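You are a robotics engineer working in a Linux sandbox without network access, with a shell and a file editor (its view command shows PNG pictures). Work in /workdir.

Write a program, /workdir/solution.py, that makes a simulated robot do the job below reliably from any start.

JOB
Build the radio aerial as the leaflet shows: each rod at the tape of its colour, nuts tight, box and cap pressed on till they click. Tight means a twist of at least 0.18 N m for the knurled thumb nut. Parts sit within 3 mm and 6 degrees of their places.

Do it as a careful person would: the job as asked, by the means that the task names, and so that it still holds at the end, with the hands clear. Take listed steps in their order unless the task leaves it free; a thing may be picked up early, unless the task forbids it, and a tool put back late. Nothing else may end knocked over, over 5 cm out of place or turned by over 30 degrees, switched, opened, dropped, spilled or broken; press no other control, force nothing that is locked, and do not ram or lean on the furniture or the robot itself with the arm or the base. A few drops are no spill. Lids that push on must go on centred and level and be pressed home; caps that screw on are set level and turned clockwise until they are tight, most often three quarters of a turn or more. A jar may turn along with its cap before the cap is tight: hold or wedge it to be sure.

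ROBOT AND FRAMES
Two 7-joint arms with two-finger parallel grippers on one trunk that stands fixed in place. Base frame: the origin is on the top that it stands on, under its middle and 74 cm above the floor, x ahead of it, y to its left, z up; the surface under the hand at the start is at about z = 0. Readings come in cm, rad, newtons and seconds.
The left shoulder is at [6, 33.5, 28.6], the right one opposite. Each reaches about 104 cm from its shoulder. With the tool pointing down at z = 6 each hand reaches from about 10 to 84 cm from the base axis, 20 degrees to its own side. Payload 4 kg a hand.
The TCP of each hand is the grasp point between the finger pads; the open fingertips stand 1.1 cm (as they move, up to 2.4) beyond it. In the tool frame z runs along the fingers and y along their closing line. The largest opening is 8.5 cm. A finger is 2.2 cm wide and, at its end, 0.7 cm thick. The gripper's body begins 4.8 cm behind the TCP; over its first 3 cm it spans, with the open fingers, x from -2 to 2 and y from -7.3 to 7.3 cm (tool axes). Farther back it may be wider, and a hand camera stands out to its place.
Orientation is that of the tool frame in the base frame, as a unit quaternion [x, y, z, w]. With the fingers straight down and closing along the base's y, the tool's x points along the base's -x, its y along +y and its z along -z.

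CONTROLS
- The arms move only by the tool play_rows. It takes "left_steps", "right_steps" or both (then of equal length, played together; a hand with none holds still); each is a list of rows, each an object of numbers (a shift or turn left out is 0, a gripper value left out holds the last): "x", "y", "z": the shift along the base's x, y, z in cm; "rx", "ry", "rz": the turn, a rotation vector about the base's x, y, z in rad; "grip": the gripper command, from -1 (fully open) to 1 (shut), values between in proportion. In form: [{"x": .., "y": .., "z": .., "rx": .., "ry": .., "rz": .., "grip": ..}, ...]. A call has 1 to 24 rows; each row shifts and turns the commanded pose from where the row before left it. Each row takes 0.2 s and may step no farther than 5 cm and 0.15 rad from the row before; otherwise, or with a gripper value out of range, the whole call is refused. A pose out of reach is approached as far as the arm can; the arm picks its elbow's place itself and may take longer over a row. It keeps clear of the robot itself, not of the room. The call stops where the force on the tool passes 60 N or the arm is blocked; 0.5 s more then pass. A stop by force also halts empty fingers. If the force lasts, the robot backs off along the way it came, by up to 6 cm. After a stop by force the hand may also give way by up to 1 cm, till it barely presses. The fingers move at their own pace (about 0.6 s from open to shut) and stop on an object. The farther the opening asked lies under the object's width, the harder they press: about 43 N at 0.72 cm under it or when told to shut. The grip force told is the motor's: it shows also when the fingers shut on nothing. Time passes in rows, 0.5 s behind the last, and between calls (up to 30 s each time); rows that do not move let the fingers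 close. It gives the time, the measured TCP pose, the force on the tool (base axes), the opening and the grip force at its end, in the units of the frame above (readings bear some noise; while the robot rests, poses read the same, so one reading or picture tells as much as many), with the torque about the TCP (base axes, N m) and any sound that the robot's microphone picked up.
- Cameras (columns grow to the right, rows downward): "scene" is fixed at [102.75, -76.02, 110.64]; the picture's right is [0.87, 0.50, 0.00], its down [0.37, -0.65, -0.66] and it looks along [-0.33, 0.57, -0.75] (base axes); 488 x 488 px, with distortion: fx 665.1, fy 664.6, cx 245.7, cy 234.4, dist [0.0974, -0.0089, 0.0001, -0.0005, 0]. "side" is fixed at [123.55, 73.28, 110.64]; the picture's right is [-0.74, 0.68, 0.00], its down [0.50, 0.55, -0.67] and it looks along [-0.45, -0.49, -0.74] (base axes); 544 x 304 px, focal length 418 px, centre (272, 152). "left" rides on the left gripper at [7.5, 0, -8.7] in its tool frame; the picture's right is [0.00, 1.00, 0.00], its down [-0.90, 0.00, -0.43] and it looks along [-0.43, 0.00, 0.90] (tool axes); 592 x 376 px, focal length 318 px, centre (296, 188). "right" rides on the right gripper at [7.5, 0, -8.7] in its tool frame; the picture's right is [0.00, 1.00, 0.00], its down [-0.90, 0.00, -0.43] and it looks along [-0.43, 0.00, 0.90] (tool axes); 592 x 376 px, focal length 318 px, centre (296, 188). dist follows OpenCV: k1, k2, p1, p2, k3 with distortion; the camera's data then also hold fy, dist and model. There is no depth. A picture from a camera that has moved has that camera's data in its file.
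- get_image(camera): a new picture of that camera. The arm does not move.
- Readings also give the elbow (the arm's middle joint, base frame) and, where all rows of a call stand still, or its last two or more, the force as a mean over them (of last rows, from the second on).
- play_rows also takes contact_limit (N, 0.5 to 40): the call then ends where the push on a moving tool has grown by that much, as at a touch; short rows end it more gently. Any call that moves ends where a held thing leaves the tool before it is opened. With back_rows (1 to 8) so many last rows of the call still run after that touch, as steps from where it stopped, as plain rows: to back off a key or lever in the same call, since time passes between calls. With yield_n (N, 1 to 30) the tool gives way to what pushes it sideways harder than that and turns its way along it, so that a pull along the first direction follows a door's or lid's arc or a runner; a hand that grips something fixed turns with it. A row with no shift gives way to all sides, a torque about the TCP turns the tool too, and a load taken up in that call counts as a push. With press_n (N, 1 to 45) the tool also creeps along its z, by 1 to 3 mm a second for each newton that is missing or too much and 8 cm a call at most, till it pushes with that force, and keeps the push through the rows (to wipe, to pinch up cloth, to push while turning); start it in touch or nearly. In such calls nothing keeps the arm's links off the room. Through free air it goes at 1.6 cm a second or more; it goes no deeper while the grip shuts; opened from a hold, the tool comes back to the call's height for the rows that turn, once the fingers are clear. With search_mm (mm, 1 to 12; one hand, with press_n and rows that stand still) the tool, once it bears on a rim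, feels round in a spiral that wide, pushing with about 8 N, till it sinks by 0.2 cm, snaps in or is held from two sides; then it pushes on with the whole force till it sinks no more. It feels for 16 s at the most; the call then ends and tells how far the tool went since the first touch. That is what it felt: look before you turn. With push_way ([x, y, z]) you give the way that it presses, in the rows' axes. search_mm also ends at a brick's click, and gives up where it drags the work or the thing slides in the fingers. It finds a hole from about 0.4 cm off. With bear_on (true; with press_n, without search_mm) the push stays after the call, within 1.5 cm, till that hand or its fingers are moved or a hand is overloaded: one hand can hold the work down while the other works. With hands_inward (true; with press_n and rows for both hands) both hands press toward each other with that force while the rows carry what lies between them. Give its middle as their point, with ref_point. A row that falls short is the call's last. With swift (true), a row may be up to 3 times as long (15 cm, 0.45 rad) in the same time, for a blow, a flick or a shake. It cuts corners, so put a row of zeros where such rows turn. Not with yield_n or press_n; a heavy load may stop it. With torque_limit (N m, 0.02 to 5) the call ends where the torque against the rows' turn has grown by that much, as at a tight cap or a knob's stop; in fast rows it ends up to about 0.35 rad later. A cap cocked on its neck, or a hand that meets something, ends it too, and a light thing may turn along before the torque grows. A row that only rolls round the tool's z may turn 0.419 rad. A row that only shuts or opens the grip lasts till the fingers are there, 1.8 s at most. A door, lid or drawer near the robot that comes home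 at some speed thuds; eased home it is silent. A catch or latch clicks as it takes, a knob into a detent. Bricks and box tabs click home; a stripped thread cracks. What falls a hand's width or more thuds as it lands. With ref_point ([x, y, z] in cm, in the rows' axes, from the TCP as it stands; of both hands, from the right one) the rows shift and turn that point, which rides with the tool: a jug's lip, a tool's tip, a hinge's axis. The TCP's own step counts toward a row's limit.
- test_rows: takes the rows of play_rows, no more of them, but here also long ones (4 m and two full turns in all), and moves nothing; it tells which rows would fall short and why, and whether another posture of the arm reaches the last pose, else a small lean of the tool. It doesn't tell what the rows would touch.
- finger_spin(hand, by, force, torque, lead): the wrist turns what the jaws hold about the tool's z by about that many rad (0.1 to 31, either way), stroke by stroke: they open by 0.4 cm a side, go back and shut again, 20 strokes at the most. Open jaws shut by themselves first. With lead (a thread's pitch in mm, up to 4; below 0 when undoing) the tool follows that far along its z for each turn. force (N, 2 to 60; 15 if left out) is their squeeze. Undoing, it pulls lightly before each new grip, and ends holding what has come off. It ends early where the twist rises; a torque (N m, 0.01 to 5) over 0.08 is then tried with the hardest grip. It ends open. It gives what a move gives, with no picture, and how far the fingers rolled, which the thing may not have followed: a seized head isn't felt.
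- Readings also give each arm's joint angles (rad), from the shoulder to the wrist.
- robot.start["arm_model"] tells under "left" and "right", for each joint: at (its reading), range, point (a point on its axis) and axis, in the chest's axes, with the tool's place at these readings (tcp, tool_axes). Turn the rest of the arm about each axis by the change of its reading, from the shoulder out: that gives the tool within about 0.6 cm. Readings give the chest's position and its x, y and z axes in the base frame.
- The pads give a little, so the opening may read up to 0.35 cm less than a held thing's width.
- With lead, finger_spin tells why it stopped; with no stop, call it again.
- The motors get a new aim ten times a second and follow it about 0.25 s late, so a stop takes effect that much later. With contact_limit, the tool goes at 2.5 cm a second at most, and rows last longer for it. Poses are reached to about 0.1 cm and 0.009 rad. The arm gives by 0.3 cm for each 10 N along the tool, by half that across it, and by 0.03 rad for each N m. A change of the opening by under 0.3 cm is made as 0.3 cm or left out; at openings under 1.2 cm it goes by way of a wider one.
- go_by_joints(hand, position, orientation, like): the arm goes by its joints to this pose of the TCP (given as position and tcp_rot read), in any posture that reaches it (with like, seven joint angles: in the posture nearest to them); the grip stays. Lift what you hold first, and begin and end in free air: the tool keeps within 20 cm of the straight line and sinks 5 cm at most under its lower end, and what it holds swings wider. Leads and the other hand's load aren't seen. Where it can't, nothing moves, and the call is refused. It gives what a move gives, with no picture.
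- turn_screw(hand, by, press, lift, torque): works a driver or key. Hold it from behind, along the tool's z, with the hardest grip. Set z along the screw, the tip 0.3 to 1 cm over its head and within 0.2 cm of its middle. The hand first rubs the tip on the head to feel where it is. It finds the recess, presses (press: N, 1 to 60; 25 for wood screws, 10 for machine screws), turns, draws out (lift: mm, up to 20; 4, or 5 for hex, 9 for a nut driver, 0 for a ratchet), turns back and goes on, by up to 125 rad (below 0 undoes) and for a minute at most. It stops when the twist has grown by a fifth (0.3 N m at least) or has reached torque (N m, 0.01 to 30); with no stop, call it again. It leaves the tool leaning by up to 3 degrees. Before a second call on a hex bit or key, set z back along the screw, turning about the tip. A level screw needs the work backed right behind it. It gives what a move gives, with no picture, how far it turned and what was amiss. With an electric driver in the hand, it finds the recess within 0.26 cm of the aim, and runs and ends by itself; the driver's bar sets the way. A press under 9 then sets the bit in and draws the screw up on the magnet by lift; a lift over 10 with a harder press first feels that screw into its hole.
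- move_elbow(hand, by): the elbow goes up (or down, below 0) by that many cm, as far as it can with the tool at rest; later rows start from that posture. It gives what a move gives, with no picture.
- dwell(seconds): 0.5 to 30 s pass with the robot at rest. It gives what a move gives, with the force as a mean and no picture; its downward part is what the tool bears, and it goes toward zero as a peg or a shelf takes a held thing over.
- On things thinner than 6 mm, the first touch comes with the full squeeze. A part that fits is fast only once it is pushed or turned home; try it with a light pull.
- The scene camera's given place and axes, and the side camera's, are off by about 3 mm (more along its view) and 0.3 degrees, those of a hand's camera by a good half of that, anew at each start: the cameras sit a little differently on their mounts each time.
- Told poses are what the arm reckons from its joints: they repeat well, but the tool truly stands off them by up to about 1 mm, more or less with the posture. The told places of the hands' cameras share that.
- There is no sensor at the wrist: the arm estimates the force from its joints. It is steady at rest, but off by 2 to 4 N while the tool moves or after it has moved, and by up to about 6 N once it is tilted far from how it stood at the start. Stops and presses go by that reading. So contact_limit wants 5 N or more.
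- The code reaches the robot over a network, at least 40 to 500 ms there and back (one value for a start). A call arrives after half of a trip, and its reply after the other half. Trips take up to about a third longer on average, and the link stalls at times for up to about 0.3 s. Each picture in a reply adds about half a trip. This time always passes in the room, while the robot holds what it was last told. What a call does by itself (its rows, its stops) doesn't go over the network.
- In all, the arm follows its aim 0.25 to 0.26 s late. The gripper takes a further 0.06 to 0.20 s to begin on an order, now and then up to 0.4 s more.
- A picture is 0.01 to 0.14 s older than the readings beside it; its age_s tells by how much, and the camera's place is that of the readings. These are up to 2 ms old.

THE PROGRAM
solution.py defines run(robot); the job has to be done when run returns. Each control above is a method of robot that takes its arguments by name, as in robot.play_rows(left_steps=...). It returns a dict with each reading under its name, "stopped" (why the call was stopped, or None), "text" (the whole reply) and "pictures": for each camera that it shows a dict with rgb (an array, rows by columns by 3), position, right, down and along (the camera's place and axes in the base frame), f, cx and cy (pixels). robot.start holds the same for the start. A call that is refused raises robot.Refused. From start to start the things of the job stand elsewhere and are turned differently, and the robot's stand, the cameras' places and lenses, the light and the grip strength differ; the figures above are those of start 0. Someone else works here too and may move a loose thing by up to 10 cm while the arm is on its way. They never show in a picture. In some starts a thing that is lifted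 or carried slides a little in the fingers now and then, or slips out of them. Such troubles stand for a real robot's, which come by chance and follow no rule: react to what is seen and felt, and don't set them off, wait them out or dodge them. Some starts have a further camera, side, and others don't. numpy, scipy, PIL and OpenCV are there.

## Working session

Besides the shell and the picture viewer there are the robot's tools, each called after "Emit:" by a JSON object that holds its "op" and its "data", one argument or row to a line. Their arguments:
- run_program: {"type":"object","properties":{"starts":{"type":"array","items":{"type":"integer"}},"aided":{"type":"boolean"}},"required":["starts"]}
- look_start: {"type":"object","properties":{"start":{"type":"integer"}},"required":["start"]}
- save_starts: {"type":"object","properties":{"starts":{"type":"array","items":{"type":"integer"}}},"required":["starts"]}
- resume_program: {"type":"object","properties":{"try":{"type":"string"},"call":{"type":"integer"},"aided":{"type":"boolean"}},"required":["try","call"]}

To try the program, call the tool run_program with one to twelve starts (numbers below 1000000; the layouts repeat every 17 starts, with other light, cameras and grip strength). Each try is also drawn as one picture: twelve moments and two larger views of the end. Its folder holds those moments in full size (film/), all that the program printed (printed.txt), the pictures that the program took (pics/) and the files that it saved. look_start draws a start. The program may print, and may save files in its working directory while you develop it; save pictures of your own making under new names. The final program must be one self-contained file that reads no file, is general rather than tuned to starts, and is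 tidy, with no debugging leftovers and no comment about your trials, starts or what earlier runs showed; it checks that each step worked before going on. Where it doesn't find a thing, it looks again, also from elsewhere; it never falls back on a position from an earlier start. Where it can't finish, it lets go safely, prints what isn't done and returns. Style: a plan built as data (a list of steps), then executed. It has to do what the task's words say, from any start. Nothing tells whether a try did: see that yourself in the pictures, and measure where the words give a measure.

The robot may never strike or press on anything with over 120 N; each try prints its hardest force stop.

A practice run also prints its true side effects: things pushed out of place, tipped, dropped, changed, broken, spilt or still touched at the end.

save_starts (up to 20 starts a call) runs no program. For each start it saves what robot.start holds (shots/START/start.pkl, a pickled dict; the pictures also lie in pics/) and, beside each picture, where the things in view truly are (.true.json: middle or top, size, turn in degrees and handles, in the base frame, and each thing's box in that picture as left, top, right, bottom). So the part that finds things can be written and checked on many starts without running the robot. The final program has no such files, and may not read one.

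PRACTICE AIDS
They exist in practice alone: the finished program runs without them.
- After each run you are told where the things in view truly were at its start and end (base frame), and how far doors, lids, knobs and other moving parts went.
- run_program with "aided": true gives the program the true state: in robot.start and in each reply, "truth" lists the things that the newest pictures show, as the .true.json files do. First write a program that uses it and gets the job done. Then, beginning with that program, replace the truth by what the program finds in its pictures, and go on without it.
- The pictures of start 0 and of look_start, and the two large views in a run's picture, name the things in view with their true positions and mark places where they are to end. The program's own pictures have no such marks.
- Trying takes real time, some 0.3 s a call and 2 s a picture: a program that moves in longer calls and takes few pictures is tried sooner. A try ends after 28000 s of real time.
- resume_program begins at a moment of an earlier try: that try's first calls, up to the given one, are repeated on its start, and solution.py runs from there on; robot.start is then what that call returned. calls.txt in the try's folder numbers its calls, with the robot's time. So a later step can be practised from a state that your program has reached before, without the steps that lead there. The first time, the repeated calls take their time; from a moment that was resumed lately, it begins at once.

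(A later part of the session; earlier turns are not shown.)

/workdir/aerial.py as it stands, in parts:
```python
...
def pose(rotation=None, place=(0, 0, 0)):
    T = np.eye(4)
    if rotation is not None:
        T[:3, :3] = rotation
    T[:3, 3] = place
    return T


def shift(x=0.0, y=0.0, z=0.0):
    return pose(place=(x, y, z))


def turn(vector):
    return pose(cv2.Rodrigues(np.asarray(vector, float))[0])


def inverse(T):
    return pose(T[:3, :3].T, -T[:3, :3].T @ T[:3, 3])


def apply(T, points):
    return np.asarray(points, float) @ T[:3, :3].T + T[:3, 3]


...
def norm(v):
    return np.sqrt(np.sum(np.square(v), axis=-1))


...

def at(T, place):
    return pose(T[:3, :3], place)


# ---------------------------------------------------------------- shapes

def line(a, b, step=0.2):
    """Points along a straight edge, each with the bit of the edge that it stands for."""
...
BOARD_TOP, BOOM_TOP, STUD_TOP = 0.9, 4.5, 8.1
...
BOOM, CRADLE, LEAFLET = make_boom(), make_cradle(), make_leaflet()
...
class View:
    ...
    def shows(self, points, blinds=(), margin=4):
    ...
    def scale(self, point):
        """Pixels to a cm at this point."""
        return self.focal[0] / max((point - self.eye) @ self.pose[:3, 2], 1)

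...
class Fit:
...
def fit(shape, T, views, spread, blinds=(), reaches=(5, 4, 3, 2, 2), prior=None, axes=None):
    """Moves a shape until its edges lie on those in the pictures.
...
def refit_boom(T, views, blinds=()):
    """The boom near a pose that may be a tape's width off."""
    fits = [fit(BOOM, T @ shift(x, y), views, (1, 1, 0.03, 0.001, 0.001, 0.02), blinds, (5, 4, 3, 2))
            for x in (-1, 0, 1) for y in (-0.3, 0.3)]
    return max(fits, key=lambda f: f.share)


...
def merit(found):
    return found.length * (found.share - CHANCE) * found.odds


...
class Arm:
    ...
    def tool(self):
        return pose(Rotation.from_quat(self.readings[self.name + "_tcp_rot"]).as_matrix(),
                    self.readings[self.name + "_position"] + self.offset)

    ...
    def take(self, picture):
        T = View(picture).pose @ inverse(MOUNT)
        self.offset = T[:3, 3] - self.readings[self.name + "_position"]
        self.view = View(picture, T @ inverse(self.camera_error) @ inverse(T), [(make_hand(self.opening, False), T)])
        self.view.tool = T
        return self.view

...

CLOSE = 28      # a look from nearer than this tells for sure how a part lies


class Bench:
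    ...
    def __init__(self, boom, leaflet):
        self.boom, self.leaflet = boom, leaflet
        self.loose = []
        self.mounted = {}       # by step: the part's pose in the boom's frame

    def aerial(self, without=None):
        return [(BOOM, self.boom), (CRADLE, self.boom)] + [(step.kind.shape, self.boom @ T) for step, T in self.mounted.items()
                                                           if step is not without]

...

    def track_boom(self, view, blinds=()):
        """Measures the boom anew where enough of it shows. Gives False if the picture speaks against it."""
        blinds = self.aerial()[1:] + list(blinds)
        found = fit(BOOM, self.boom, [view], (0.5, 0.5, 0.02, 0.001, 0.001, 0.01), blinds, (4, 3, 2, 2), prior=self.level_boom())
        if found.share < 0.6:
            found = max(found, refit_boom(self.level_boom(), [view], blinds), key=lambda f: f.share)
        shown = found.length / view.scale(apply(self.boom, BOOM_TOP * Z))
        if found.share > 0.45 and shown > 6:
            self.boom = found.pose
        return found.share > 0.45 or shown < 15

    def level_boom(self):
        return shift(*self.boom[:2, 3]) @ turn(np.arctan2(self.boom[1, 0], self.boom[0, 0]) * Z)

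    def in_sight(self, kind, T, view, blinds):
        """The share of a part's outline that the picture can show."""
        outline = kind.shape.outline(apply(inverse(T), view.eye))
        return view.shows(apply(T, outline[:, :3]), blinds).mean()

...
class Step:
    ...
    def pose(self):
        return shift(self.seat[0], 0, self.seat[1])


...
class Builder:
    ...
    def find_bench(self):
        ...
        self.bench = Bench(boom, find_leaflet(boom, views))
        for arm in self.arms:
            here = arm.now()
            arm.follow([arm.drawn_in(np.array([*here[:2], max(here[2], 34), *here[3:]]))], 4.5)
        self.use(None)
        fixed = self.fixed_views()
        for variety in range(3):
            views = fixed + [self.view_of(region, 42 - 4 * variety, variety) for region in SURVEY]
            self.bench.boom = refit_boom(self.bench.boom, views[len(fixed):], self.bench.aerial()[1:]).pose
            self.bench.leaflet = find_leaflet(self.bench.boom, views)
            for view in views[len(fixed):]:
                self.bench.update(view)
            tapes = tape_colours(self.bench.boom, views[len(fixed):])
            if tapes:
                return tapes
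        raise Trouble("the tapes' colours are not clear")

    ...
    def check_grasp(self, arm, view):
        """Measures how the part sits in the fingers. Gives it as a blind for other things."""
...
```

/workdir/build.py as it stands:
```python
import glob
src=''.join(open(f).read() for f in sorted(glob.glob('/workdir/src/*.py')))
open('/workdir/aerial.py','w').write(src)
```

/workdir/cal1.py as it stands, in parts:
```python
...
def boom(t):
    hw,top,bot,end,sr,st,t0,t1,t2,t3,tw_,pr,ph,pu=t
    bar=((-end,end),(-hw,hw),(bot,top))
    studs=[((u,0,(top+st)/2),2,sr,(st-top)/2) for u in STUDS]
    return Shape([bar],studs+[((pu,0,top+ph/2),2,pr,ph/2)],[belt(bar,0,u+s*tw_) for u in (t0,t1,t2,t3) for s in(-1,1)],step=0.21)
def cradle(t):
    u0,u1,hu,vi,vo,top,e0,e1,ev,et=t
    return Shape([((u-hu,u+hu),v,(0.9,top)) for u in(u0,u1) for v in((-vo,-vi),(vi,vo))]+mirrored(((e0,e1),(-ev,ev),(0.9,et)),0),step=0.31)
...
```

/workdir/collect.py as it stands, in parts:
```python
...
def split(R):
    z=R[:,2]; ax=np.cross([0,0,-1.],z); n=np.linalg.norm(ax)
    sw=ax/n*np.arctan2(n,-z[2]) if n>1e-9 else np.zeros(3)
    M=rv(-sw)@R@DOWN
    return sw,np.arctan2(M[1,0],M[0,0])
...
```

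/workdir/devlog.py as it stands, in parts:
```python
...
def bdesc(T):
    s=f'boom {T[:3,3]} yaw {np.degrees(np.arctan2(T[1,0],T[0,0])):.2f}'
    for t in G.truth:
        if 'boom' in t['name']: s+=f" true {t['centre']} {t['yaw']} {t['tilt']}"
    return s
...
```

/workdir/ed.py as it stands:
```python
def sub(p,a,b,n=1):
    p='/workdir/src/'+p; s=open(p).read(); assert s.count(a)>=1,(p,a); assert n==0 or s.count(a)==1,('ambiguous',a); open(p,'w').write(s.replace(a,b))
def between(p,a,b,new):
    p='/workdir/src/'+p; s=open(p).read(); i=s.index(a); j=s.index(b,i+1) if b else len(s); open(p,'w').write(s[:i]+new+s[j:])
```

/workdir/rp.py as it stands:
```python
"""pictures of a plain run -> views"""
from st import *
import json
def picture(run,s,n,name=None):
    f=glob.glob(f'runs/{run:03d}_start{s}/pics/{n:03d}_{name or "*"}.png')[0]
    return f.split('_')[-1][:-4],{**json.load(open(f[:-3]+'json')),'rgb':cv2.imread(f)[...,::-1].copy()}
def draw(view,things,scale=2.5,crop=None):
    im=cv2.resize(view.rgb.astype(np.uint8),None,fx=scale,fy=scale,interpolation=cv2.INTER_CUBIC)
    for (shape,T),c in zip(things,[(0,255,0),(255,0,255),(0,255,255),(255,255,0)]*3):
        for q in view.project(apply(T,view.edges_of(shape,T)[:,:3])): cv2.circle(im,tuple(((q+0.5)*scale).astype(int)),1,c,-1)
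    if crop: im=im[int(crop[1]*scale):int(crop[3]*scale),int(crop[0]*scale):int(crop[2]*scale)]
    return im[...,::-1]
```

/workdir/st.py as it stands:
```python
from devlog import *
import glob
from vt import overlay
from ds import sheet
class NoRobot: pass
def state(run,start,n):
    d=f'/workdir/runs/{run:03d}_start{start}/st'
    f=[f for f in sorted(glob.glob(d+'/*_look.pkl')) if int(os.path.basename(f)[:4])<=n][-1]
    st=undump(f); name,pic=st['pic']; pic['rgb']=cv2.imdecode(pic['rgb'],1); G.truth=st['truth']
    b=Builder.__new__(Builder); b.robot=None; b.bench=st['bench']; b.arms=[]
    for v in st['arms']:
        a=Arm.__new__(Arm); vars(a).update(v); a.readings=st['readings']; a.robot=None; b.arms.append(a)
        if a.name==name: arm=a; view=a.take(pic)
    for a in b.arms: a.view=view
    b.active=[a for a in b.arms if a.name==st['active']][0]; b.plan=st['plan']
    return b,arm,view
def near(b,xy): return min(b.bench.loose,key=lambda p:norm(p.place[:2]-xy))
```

View /workdir/view/a.png

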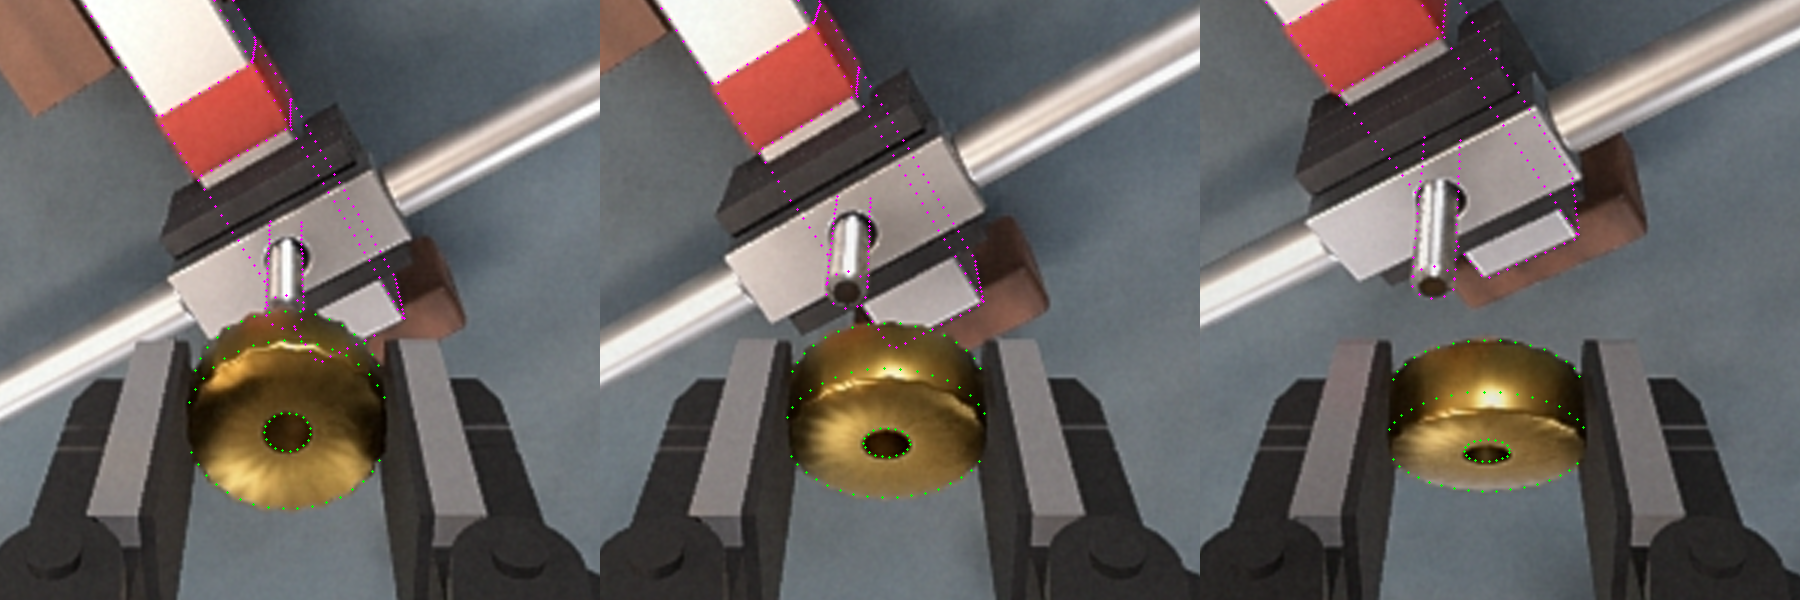

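```bash
cd /workdir && cat > t1.py <<'E'
from rp import *
b,arm,view=state(22,47,213)
g0=arm.grasp.copy(); ims=[]
name,pic=picture(20,47,283); v=arm.take(pic); bl=b.check_grasp(arm,v); B=b.bench.boom.copy()
for dx in (-0.1,0,0.1):
  for dy in (-0.3,-0.2,-0.1,0,0.1):
    b.bench.boom=shift(dx,dy)@B; blinds=b.bench.aerial()[1:]+bl
    f=fit(BOOM, b.bench.boom, [v], (0.5, 0.5, 0.02, 0.001, 0.001, 0.01), blinds, (4, 3, 2, 2), prior=b.bench.level_boom())
    r=b.bench.track_boom(v,bl); print(dx,dy,f.pose[:3,3],round(f.share,2),round(f.length),r,bdesc(b.bench.boom))
    if dx==0 and dy in(-0.3,-0.1,0.1): ims.append(draw(v,[bl[0],(BOOM,b.bench.boom)],2,(100,0,400,300)))
cv2.imwrite('view/a.png',np.hstack(ims))
E
python3 t1.py
```

```text
-0.1 -0.3 [58.097  7.506  0.002] 0.42 635 False boom [57.891  7.629  0.007] yaw 90.05 true [58.0, 8.0, 5.3] 90.0 0
-0.1 -0.2 [58.105  7.91   0.004] 0.45 613 True boom [58.095  6.843  0.013] yaw 89.92 true [58.0, 8.0, 5.3] 90.0 0
-0.1 -0.1 [58.107  7.91   0.004] 0.46 632 True boom [58.093  6.843  0.014] yaw 89.93 true [58.0, 8.0, 5.3] 90.0 0
-0.1 0 [58.112  7.911  0.004] 0.47 626 True boom [58.108  8.165  0.015] yaw 89.88 true [58.0, 8.0, 5.3] 90.0 0
-0.1 0.1 [58.105  8.168  0.016] 0.69 671 True boom [58.105  8.168  0.016] yaw 89.89 true [58.0, 8.0, 5.3] 90.0 0
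0 -0.3 [58.097  7.506  0.002] 0.42 635 False boom [57.991  7.629  0.007] yaw 90.05 true [58.0, 8.0, 5.3] 90.0 0
0 -0.2 [58.105  7.91   0.004] 0.45 613 True boom [58.095  6.843  0.014] yaw 89.92 true [58.0, 8.0, 5.3] 90.0 0
0 -0.1 [58.108  7.91   0.004] 0.46 632 True boom [58.095  6.843  0.014] yaw 89.92 true [58.0, 8.0, 5.3] 90.0 0
0 0 [58.112  7.911  0.004] 0.47 626 True boom [58.106  8.165  0.015] yaw 89.88 true [58.0, 8.0, 5.3] 90.0 0
0 0.1 [58.106  8.168  0.016] 0.69 671 True boom [58.106  8.168  0.016] yaw 89.89 true [58.0, 8.0, 5.3] 90.0 0
0.1 -0.3 [58.098  7.506  0.002] 0.43 633 False boom [58.091  7.629  0.007] yaw 90.05 true [58.0, 8.0, 5.3] 90.0 0
0.1 -0.2 [58.101  7.91   0.004] 0.45 613 True boom [58.092  6.843  0.013] yaw 89.94 true [58.0, 8.0, 5.3] 90.0 0
0.1 -0.1 [58.107  7.91   0.004] 0.46 632 True boom [58.093  6.843  0.014] yaw 89.93 true [58.0, 8.0, 5.3] 90.0 0
0.1 0 [58.112  7.911  0.004] 0.47 626 True boom [58.108  8.165  0.016] yaw 89.87 true [58.0, 8.0, 5.3] 90.0 0
0.1 0.1 [58.106  8.168  0.016] 0.69 671 True boom [58.106  8.168  0.016] yaw 89.89 true [58.0, 8.0, 5.3] 90.0 0
```

```bash
cd /workdir && cat > e.py <<'E'
from ed import *
between('src/60_bench.py','    def track_boom(','    def in_sight(','''    def track_boom(self, view, blinds=()):
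        """Measures the boom anew where enough of it shows. Gives False if the picture speaks against it."""
        blinds, level = self.aerial()[1:] + list(blinds), levelled(self.boom)
        starts = [self.boom] + [self.cradle @ shift(x, y) for x in np.linspace(-0.54, 0.54, 7) for y in (-0.17, 0.17)]
        fits = [fit(BOOM, T, [view], (0.5, 0.5, 0.02, 0.001, 0.001, 0.01), blinds, (4, 3, 2, 2), prior=level) for T in starts]
        found = max(fits, key=lambda f: f.share * (norm(f.pose[:3, 3] - self.cradle[:3, 3]) < PLAY))
        shown = found.length / view.scale(apply(self.boom, BOOM_TOP * Z))
        if found.share < 0.5 and shown > 15:
            afar = refit_boom(self.cradle, [view], blinds)
            if afar.share > 0.62:
                found, self.cradle = afar, levelled(afar.pose)
        if found.share > 0.45 and shown > 6:
            self.boom = found.pose
        return found.share > 0.45 or shown < 15

''')
sub('src/60_bench.py','''CLOSE = 28      # a look from nearer than this tells for sure how a part lies
''','''CLOSE = 28      # a look from nearer than this tells for sure how a part lies
PLAY = 0.75     # how far the boom may seem to be from its cradle's middle, by its play and the cameras' errors
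''')
sub('src/60_bench.py','''        self.boom, self.leaflet = boom, leaflet
''','''        self.boom, self.cradle, self.leaflet = boom, boom, leaflet
''')
sub('src/10_geometry.py','''def at(T, place):
    return pose(T[:3, :3], place)
''','''def at(T, place):
    return pose(T[:3, :3], place)


def levelled(T):
    return shift(*T[:2, 3]) @ turn(np.arctan2(T[1, 0], T[0, 0]) * Z)
''')
sub('src/40_find.py','''            for x in (-1, 0, 1) for y in (-0.3, 0.3)]''','''            for x in np.linspace(-1.6, 1.6, 9) for y in (-0.3, 0.3)]''')
sub('src/80_job.py','''            self.bench.boom = refit_boom(self.bench.boom, views[len(fixed):], self.bench.aerial()[1:]).pose
''','''            self.bench.boom = self.bench.cradle = levelled(refit_boom(self.bench.boom, views[len(fixed):], self.bench.aerial()[1:]).pose)
''')
E
cat ed.py; python3 e.py; python3 build.py; grep -n level_boom aerial.py
cat > t2.py <<'E'
from rp import *
import re
rng=np.random.default_rng(0); res=[]
for run,s in [(17,34),(17,35),(17,36),(17,38),(19,40),(19,41),(19,42),(19,43),(22,47)]:
    txt=open(f'runs/{run:03d}_start{s}/log.txt').read()
    anchor=re.search(r'bench .* boom \[(.*?)\] yaw (\S+)',txt); p=[float(v) for v in anchor[1].split()]; C=shift(*p[:2])@turn(Z*np.radians(float(anchor[2])))
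    for m in list(re.finditer(r'^ *(\d+) .*track (\w+) boom \[(.*?)\]',txt,re.M))[::2]:
        b,arm,v=state(run,s,int(m[1])); old=np.array([float(x) for x in m[3].split()])
        bl=b.check_grasp(arm,v) if arm.held else []
        b.bench.cradle=C; b.bench.boom=shift(*rng.uniform(-.35,.35,2))@C; t=time.process_time()
        ok=b.bench.track_boom(v,bl); d=b.bench.boom[:3,3]-old
        res.append((norm(d),norm(old-C[:3,3]),time.process_time()-t))
        if norm(d)>0.08 or not ok: print(run,s,m[1],ok,d,old-C[:3,3],bool(arm.held))
res=np.array(res); print(len(res),np.percentile(res,[50,90,100],axis=0))
E
python3 t2.py; sed -i 's/b.bench.level_boom()/levelled(b.bench.boom)/; s/B=b.bench.boom.copy()/B=b.bench.boom.copy(); b.bench.cradle=B/' t1.py; python3 t1.py | cut -c30-
```

```text
def sub(p,a,b,n=1):
    p='/workdir/src/'+p; s=open(p).read(); assert s.count(a)>=1,(p,a); assert n==0 or s.count(a)==1,('ambiguous',a); open(p,'w').write(s.replace(a,b))
def between(p,a,b,new):
    p='/workdir/src/'+p; s=open(p).read(); i=s.index(a); j=s.index(b,i+1) if b else len(s); open(p,'w').write(s[:i]+new+s[j:])
1100:        found = fit(BOOM, self.boom, [view], (0.5, 0.5, 0.02, 0.001, 0.001, 0.01), blinds, (4, 3, 2, 2), prior=self.level_boom())
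1102:            found = max(found, refit_boom(self.level_boom(), [view], blinds), key=lambda f: f.share)
1108:    def level_boom(self):
17 34 79 True [0.006 0.448 0.03 ] [ 0.07 -0.2  -0.01] True
17 34 159 True [-0.    -1.329  0.004] [0.02 0.03 0.02] False
17 34 268 True [0.009 1.308 0.008] [ 0.1  -0.26  0.02] False
17 35 291 False [ 0.694 -0.259  0.01 ] [-0.43 -0.05 -0.01] False
17 35 343 True [ 0.934  0.939 -0.003] [-0.17 -0.06 -0.01] True
17 35 364 True [ 0.408  0.415 -0.007] [-0.04  0.03 -0.01] False
17 35 386 True [-0.127 -0.125 -0.   ] [-0.1   0.06 -0.  ] True
17 35 395 True [-0.264  0.053 -0.002] [-0.1   0.06 -0.  ] True
17 36 33 True [ 0.007 -0.411 -0.008] [0.01 0.07 0.01] True
17 36 140 True [-0.005  0.274 -0.017] [-0.03  0.04  0.02] True
17 36 206 True [0.011 0.124 0.01 ] [-0.02  0.    0.  ] True
17 36 300 True [-0.004  0.181 -0.036] [ 0.04 -0.02  0.02] True
17 36 315 True [-0.002  1.341 -0.016] [ 0.07 -0.04  0.02] False
17 36 339 True [ 0.001  0.284 -0.005] [ 0.01 -0.07  0.01] True
17 38 42 True [ 0.005 -0.187 -0.006] [-0.11  0.17  0.01] True
17 38 271 True [-0.02  -1.327 -0.009] [-0.08  0.16 -0.  ] True
17 38 384 True [-0.008 -0.148  0.021] [-0.1   0.09 -0.01] True
19 40 294 True [ 0.003  0.131 -0.004] [-0.08 -0.06  0.  ] True
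19 40 307 True [ 0.003  0.187 -0.014] [-0.07 -0.12  0.  ] False
19 41 113 True [-0.078 -0.075  0.002] [-0.03  0.    0.  ] True
19 41 138 True [ 0.196  0.207 -0.004] [-0.02  0.02  0.01] True
19 42 89 True [0.011 0.285 0.01 ] [ 0.07 -0.01 -0.01] True
19 42 111 True [-0.001 -0.283 -0.007] [0.02 0.07 0.01] True
19 42 218 True [-0.     1.296 -0.012] [ 0.   -0.01  0.04] True
19 42 385 True [-0.004 -0.349  0.001] [0.12 0.2  0.  ] True
19 42 462 True [-0.002 -0.234 -0.003] [0.02 0.42 0.  ] True
19 42 474 True [-0.006 -0.246 -0.006] [0.04 0.43 0.  ] True
19 42 486 True [-0.009 -0.676  0.004] [0.05 0.41 0.  ] True
19 42 519 True [-0.014 -0.231  0.004] [0.02 0.42 0.  ] True
19 42 580 True [ 0.057 -0.138 -0.004] [ 0.01  0.33 -0.  ] True
19 43 47 False [ 0.461 -0.303 -0.04 ] [-0.34  0.09  0.04] True
19 43 68 False [ 0.674 -0.449 -0.02 ] [-0.35  0.15  0.02] True
19 43 338 True [-0.012  0.551 -0.047] [-0.11  0.13  0.03] False
19 43 376 True [-0.019  0.487 -0.055] [-0.13  0.14  0.02] False
19 43 629 True [-0.    -0.099  0.   ] [-0.13  0.21 -0.01] True
22 47 78 True [-0.005  0.096 -0.003] [ 0.01  0.2  -0.  ] True
22 47 101 True [-0.003  0.362 -0.004] [-0.05 -0.05 -0.  ] True
126 [[0.008 0.137 0.037]
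 [0.47  0.352 0.306]
 [1.341 0.433 0.496]]Traceback (most recent call last):
  File "/workdir/e.py", line 2, in <module>
    between('src/60_bench.py','    def track_boom(','    def in_sight(','''    def track_boom(self, view, blinds=()):
    ~~~~~~~^^^^^^^^^^^^^^^^^^^^^^^^^^^^^^^^^^^^^^^^^^^^^^^^^^^^^^^^^^^^^^^^^^^^^^^^^^^^^^^^^^^^^^^^^^^^^^^^^^^^^^^^^^
            """Measures the boom anew where enough of it shows. Gives False if the picture speaks against it."""
            ^^^^^^^^^^^^^^^^^^^^^^^^^^^^^^^^^^^^^^^^^^^^^^^^^^^^^^^^^^^^^^^^^^^^^^^^^^^^^^^^^^^^^^^^^^^^^^^^^^^^
    ...<12 lines>...
    
    
    ''')
    ^^^^
  File "/workdir/ed.py", line 4, in between
    p='/workdir/src/'+p; s=open(p).read(); i=s.index(a); j=s.index(b,i+1) if b else len(s); open(p,'w').write(s[:i]+new+s[j:])
                           ~~~~^^^
FileNotFoundError: [Errno 2] No such file or directory: '/workdir/src/src/60_bench.py'
Traceback (most recent call last):
  File "/workdir/t1.py", line 8, in <module>
    f=fit(BOOM, b.bench.boom, [v], (0.5, 0.5, 0.02, 0.001, 0.001, 0.01), blinds, (4, 3, 2, 2), prior=levelled(b.bench.boom))
                                                                                                     ^^^^^^^^
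NameError: name 'levelled' is not defined. Did you mean: 'reversed'?
```

```bash
cd /workdir && sed -i "s#'src/#'#g" e.py && python3 e.py && python3 build.py; grep -n level_boom aerial.py; python3 t2.py; python3 t1.py | cut -c30-
```

```text
17 35 395 True [-0.155  0.161 -0.002] [-0.1   0.06 -0.  ] True
17 36 33 True [ 0.002  0.093 -0.014] [0.01 0.07 0.01] True
17 38 384 True [-0.013 -0.149  0.024] [-0.1   0.09 -0.01] True
19 41 113 True [0.06  0.062 0.002] [-0.03  0.    0.  ] True
19 42 78 True [0.004 0.361 0.011] [ 0.1  -0.07 -0.01] True
19 42 89 True [0.011 0.285 0.01 ] [ 0.07 -0.01 -0.01] True
19 42 453 True [-0.    -0.231 -0.003] [-0.04  0.38 -0.  ] True
19 42 462 True [-0.01  -0.234 -0.003] [0.02 0.42 0.  ] True
19 42 474 True [-0.011 -0.248 -0.003] [0.04 0.43 0.  ] True
19 42 486 True [-0.034 -0.698  0.   ] [0.05 0.41 0.  ] True
19 42 519 True [-0.015 -0.231  0.003] [0.02 0.42 0.  ] True
19 42 580 True [ 0.001 -0.137  0.003] [ 0.01  0.33 -0.  ] True
22 47 78 True [-0.005  0.094 -0.003] [ 0.01  0.2  -0.  ] True
126 [[0.006 0.137 0.314]
 [0.067 0.352 0.857]
 [0.699 0.433 1.056]]
02] 0.42 635 True boom [58.1    8.164  0.008] yaw 89.90 true [58.0, 8.0, 5.3] 90.0 0
04] 0.45 613 True boom [58.101  8.164  0.008] yaw 89.90 true [58.0, 8.0, 5.3] 90.0 0
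04] 0.46 632 True boom [58.101  8.164  0.008] yaw 89.90 true [58.0, 8.0, 5.3] 90.0 0
 0.47 626 True boom [58.103  8.164  0.009] yaw 89.89 true [58.0, 8.0, 5.3] 90.0 0
6] 0.69 671 True boom [58.105  8.168  0.016] yaw 89.90 true [58.0, 8.0, 5.3] 90.0 0
 0.42 635 True boom [58.102  8.164  0.008] yaw 89.88 true [58.0, 8.0, 5.3] 90.0 0
 0.45 613 True boom [58.102  8.164  0.008] yaw 89.89 true [58.0, 8.0, 5.3] 90.0 0
 0.46 632 True boom [58.101  8.164  0.008] yaw 89.90 true [58.0, 8.0, 5.3] 90.0 0
47 626 True boom [58.103  8.164  0.009] yaw 89.89 true [58.0, 8.0, 5.3] 90.0 0
0.69 671 True boom [58.105  8.168  0.016] yaw 89.90 true [58.0, 8.0, 5.3] 90.0 0
2] 0.43 633 True boom [58.101  8.164  0.008] yaw 89.90 true [58.0, 8.0, 5.3] 90.0 0
4] 0.45 613 True boom [58.102  8.164  0.008] yaw 89.89 true [58.0, 8.0, 5.3] 90.0 0
4] 0.46 632 True boom [58.101  8.164  0.008] yaw 89.90 true [58.0, 8.0, 5.3] 90.0 0
0.47 626 True boom [58.104  8.164  0.01 ] yaw 89.89 true [58.0, 8.0, 5.3] 90.0 0
] 0.69 671 True boom [58.105  8.168  0.016] yaw 89.89 true [58.0, 8.0, 5.3] 90.0 0
```

```bash
cd /workdir && cat > t3.py <<'E'
from rp import *
import re
ims=[]
for run,s,n in [(19,42,78),(19,42,89),(19,42,462),(19,42,486)]:
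    txt=open(f'runs/{run:03d}_start{s}/log.txt').read()
    anchor=re.search(r'bench .* boom \[(.*?)\] yaw (\S+)',txt); p=[float(v) for v in anchor[1].split()]; C=shift(*p[:2])@turn(Z*np.radians(float(anchor[2])))
    b,arm,v=state(run,s,n); bl=b.check_grasp(arm,v) if arm.held else []; blinds=b.bench.aerial()[1:]+bl
    fits=[fit(BOOM,C@shift(x,y),[v],(0.5, 0.5, 0.02, 0.001, 0.001, 0.01), blinds, (4, 3, 2, 2), prior=C) for x in np.linspace(-0.54, 0.54, 7) for y in (-0.17, 0.17)]
    print(n,bdesc(C)); print(sorted({(round(float((inverse(C)@f.pose)[0,3]),2),round(float(f.share),2),round(f.length)) for f in fits}))
    b.bench.cradle=b.bench.boom=C; b.bench.track_boom(v,bl)
    ims.append(draw(v,[(BOOM,b.bench.boom)],1.5))
cv2.imwrite('view/a.png',np.vstack([np.hstack(ims[:2]),np.hstack(ims[2:])]))
E
python3 t3.py
```

```text
78 boom [57.99 17.79  0.  ] yaw 89.88 true [58.0, 18.0, 5.3] 90.0 0
[(-0.4, 0.69, 675), (-0.07, 0.71, 666), (0.29, 0.85, 675)]
89 boom [57.99 17.79  0.  ] yaw 89.88 true [58.0, 18.0, 5.3] 90.0 0
[(-0.41, 0.66, 679), (-0.12, 0.67, 679), (-0.0, 0.68, 681), (0.27, 0.83, 641)]
462 boom [57.99 17.79  0.  ] yaw 89.88 true [58.0, 18.0, 5.3] 90.0 0
[(-0.41, 0.59, 428), (-0.41, 0.59, 432), (-0.4, 0.35, 428), (-0.24, 0.38, 421), (-0.22, 0.6, 417), (0.19, 0.61, 436), (0.19, 0.8, 439), (0.19, 0.81, 439), (0.42, 0.65, 442), (0.43, 0.45, 445)]
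486 boom [57.99 17.79  0.  ] yaw 89.88 true [58.0, 18.0, 5.3] 90.0 0
[(-0.43, 0.59, 432), (-0.41, 0.38, 428), (-0.13, 0.31, 422), (-0.07, 0.37, 421), (0.17, 0.81, 439), (0.18, 0.6, 429), (0.41, 0.68, 449), (0.42, 0.46, 449)]
```

View /workdir/view/a.png

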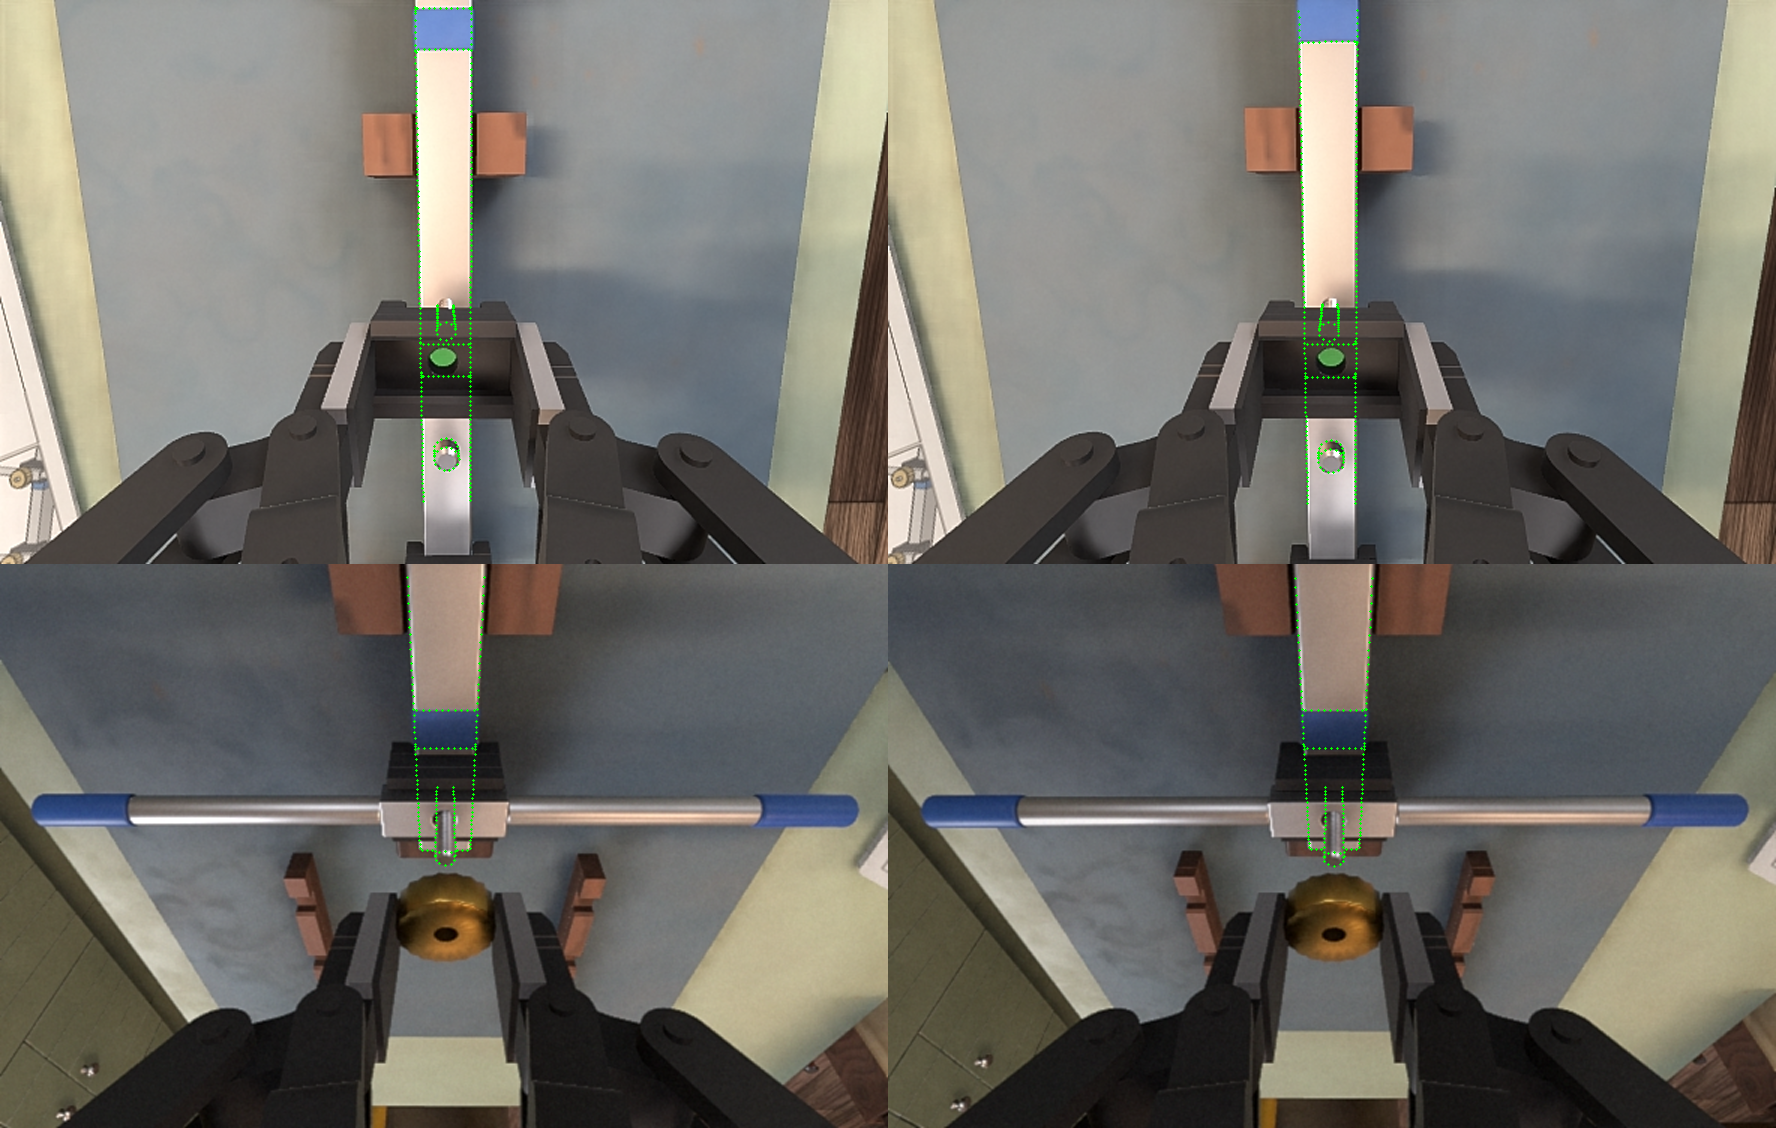

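```bash
cd /workdir && cat > e.py <<'E'
from ed import *
between('60_bench.py','''        blinds, level = self.aerial()[1:]''','''        shown = found.length''','''        blinds, level = self.aerial()[1:] + list(blinds), levelled(self.boom)
        found = Fit(self.boom, 0, 0)
        for axis, span in ((1, 0.3), (0, 0.6), (1, 0.3)):
            off = (inverse(self.cradle) @ found.pose)[axis, 3]
            starts = [found.pose] + [found.pose @ shift(*(step - off) * np.eye(3)[axis]) for step in np.arange(-span, span + 0.01, 0.15)]
            fits = [fit(BOOM, T, [view], (0.5, 0.5, 0.02, 0.001, 0.001, 0.01), blinds, (4, 3, 2, 2), prior=level) for T in starts]
            found = max(fits, key=lambda f: f.share * (norm(f.pose[:3, 3] - self.cradle[:3, 3]) < PLAY))
''')
E
python3 e.py && python3 build.py; python3 t2.py > t2.out &
cat > t4.py <<'E'
from rp import *
import re
rows=[]
for run,s in [(17,34),(17,35),(17,36),(17,38),(19,40),(19,41),(19,42),(19,43),(19,44),(19,45),(22,47)]:
    txt=open(f'runs/{run:03d}_start{s}/log.txt').read()
    for m in re.finditer(r'^ *(\d+) .*grasp moved',txt,re.M):
        b,arm,v=state(run,s,int(m[1]))
        if not arm.held: continue
        shape,ex=arm.held.kind.shape,v.tool@inverse(arm.grasp)
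        fs=[fit(shape,shift(*(x*v.tool[:3,0]))@ex,[v],(0.3, 0.02, 0.008, 0.003, 0.006, 0.003), reaches=(6, 4, 3, 2, 2), axes=v.tool,prior=ex) for x in (0,-0.15,0.15,-0.3,0.3)]
        dx=[(f.pose[:3,3]-ex[:3,3])@v.tool[:3,0] for f in fs]; i=int(np.argmax([merit(f) for f in fs]))
        rows.append((arm.held.kind.name,fs[0].share,dx[0]))
        if abs(dx[i]-dx[0])>0.05: print(run,s,m[1],arm.held.kind.name,f'{dx[0]:.2f} {fs[0].share:.2f} -> {dx[i]:.2f} {fs[i].share:.2f}')
for k in('saddle','rod','nut','box','cap'):
    a=np.array([r[1:] for r in rows if r[0]==k]); print(k,len(a),np.percentile(a,[0,10,50,90,100],axis=0).T)
E
python3 t4.py; wait; cat t2.out
```

```text
22 47 124 rod -0.03 0.72 -> 0.05 0.76
saddle 63 [[ 0.373  0.502  0.616  0.706  0.756]
 [-0.194 -0.046 -0.003  0.057  0.27 ]]
rod 49 [[ 0.392  0.495  0.707  0.774  0.808]
 [-0.066 -0.047 -0.005  0.04   0.111]]
nut 48 [[ 0.383  0.587  0.683  0.758  0.802]
 [-0.088 -0.062 -0.001  0.053  0.131]]
box 13 [[ 0.481  0.505  0.592  0.693  0.712]
 [-0.136 -0.095 -0.013  0.032  0.057]]
cap 8 [[ 0.508  0.538  0.744  0.774  0.781]
 [-0.049 -0.032  0.032  0.051  0.086]]
17 35 80 True [0.138 0.133 0.002] [-0.41  0.01  0.  ] True
17 35 386 True [-0.162  0.157 -0.001] [-0.1   0.06 -0.  ] True
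17 35 395 True [-0.156  0.161 -0.002] [-0.1   0.06 -0.  ] True
17 36 33 True [ 0.002  0.094 -0.015] [0.01 0.07 0.01] True
17 38 384 True [-0.013 -0.149  0.024] [-0.1   0.09 -0.01] True
19 41 113 True [0.06  0.062 0.002] [-0.03  0.    0.  ] True
19 42 78 True [0.004 0.361 0.012] [ 0.1  -0.07 -0.01] True
19 42 89 True [0.011 0.285 0.01 ] [ 0.07 -0.01 -0.01] True
19 42 453 True [-0.    -0.231 -0.003] [-0.04  0.38 -0.  ] True
19 42 462 True [-0.002 -0.234 -0.003] [0.02 0.42 0.  ] True
19 42 474 True [-0.01  -0.248 -0.003] [0.04 0.43 0.  ] True
19 42 486 True [-0.034 -0.698  0.   ] [0.05 0.41 0.  ] True
19 42 519 True [-0.015 -0.231  0.003] [0.02 0.42 0.  ] True
19 42 580 True [ 0.001 -0.137  0.003] [ 0.01  0.33 -0.  ] True
22 47 78 True [-0.005  0.096 -0.003] [ 0.01  0.2  -0.  ] True
126 [[0.006 0.137 0.488]
 [0.095 0.352 1.359]
 [0.699 0.433 1.735]]
```

```bash
cd /workdir && cat > t3.py <<'E'
from rp import *
import re,itertools
ims=[]
for run,s,n in [(19,42,486),(17,35,80),(17,35,386),(17,38,384)]:
    txt=open(f'runs/{run:03d}_start{s}/log.txt').read()
    anchor=re.search(r'bench .* boom \[(.*?)\] yaw (\S+)',txt); p=[float(v) for v in anchor[1].split()]; C=shift(*p[:2])@turn(Z*np.radians(float(anchor[2])))
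    b,arm,v=state(run,s,n); bl=b.check_grasp(arm,v) if arm.held else []; blinds=b.bench.aerial()[1:]+bl
    print(n,bdesc(C)); out=[]
    for d in itertools.product((-.3,0,.3),repeat=2):
        b.bench.cradle=C; b.bench.boom=shift(*d)@C; b.bench.track_boom(v,bl); f=fit(BOOM,b.bench.boom,[v],(0.5, 0.5, 0.02, 0.001, 0.001, 0.01), blinds,(2,))
        print('  ',d,(inverse(C)@b.bench.boom)[:2,3],round(f.share,2),round(f.length))
    ims.append(draw(v,[(BOOM,b.bench.boom)],1.5))
cv2.imwrite('view/a.png',np.vstack([np.hstack(ims[:2]),np.hstack(ims[2:])]))
E
python3 t3.py
```

```text
486 boom [57.99 17.79  0.  ] yaw 89.88 true [58.0, 18.0, 5.3] 90.0 0
   (-0.3, -0.3) [-0.301  0.299] 0.09 428
   (-0.3, 0) [ 0.171 -0.051] 0.82 439
   (-0.3, 0.3) [ 0.171 -0.051] 0.82 439
   (0, -0.3) [-0.3   -0.001] 0.62 431
   (0, 0) [ 0.171 -0.05 ] 0.82 439
   (0, 0.3) [ 0.171 -0.052] 0.82 439
   (0.3, -0.3) [-0.299 -0.301] 0.14 428
   (0.3, 0) [ 0.171 -0.051] 0.82 439
   (0.3, 0.3) [ 0.171 -0.053] 0.82 439
80 boom [53.98 -7.03  0.  ] yaw 45.04 true [53.7, -7.1, 5.3] 45.0 0
   (-0.3, -0.3) [-0.178  0.297] 0.8 566
   (-0.3, 0) [-0.277  0.297] 0.79 540
   (-0.3, 0.3) [-0.276  0.296] 0.79 540
   (0, -0.3) [-0.278  0.297] 0.79 540
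   (0, 0) [-0.276  0.296] 0.79 540
   (0, 0.3) [-0.083  0.294] 0.77 570
   (0.3, -0.3) [-0.276  0.296] 0.79 540
   (0.3, 0) [-0.082  0.293] 0.77 568
   (0.3, 0.3) [-0.049  0.293] 0.77 574
386 boom [53.98 -7.03  0.  ] yaw 45.04 true [53.8, -7.0, 5.3] 45.0 0
   (-0.3, -0.3) [-0.213  0.325] 0.76 169
   (-0.3, 0) [-0.032  0.342] 0.79 164
   (-0.3, 0.3) [-0.033  0.344] 0.79 164
   (0, -0.3) [-0.032  0.338] 0.79 164
   (0, 0) [-0.033  0.341] 0.79 164
   (0, 0.3) [-0.204  0.335] 0.76 169
   (0.3, -0.3) [-0.033  0.336] 0.79 164
   (0.3, 0) [-0.205  0.33 ] 0.76 169
   (0.3, 0.3) [-0.032  0.347] 0.79 164
384 boom [58.09  7.9   0.  ] yaw 89.90 true [58.0, 7.9, 5.3] 90.0 0
   (-0.3, -0.3) [-0.057  0.106] 0.83 879
   (-0.3, 0) [-0.062  0.111] 0.83 879
   (-0.3, 0.3) [-0.062  0.119] 0.82 883
   (0, -0.3) [-0.058  0.112] 0.83 879
   (0, 0) [-0.062  0.115] 0.82 883
   (0, 0.3) [-0.062  0.113] 0.83 879
   (0.3, -0.3) [-0.059  0.114] 0.83 879
   (0.3, 0) [-0.062  0.113] 0.82 883
   (0.3, 0.3) [-0.061  0.11 ] 0.83 879
```

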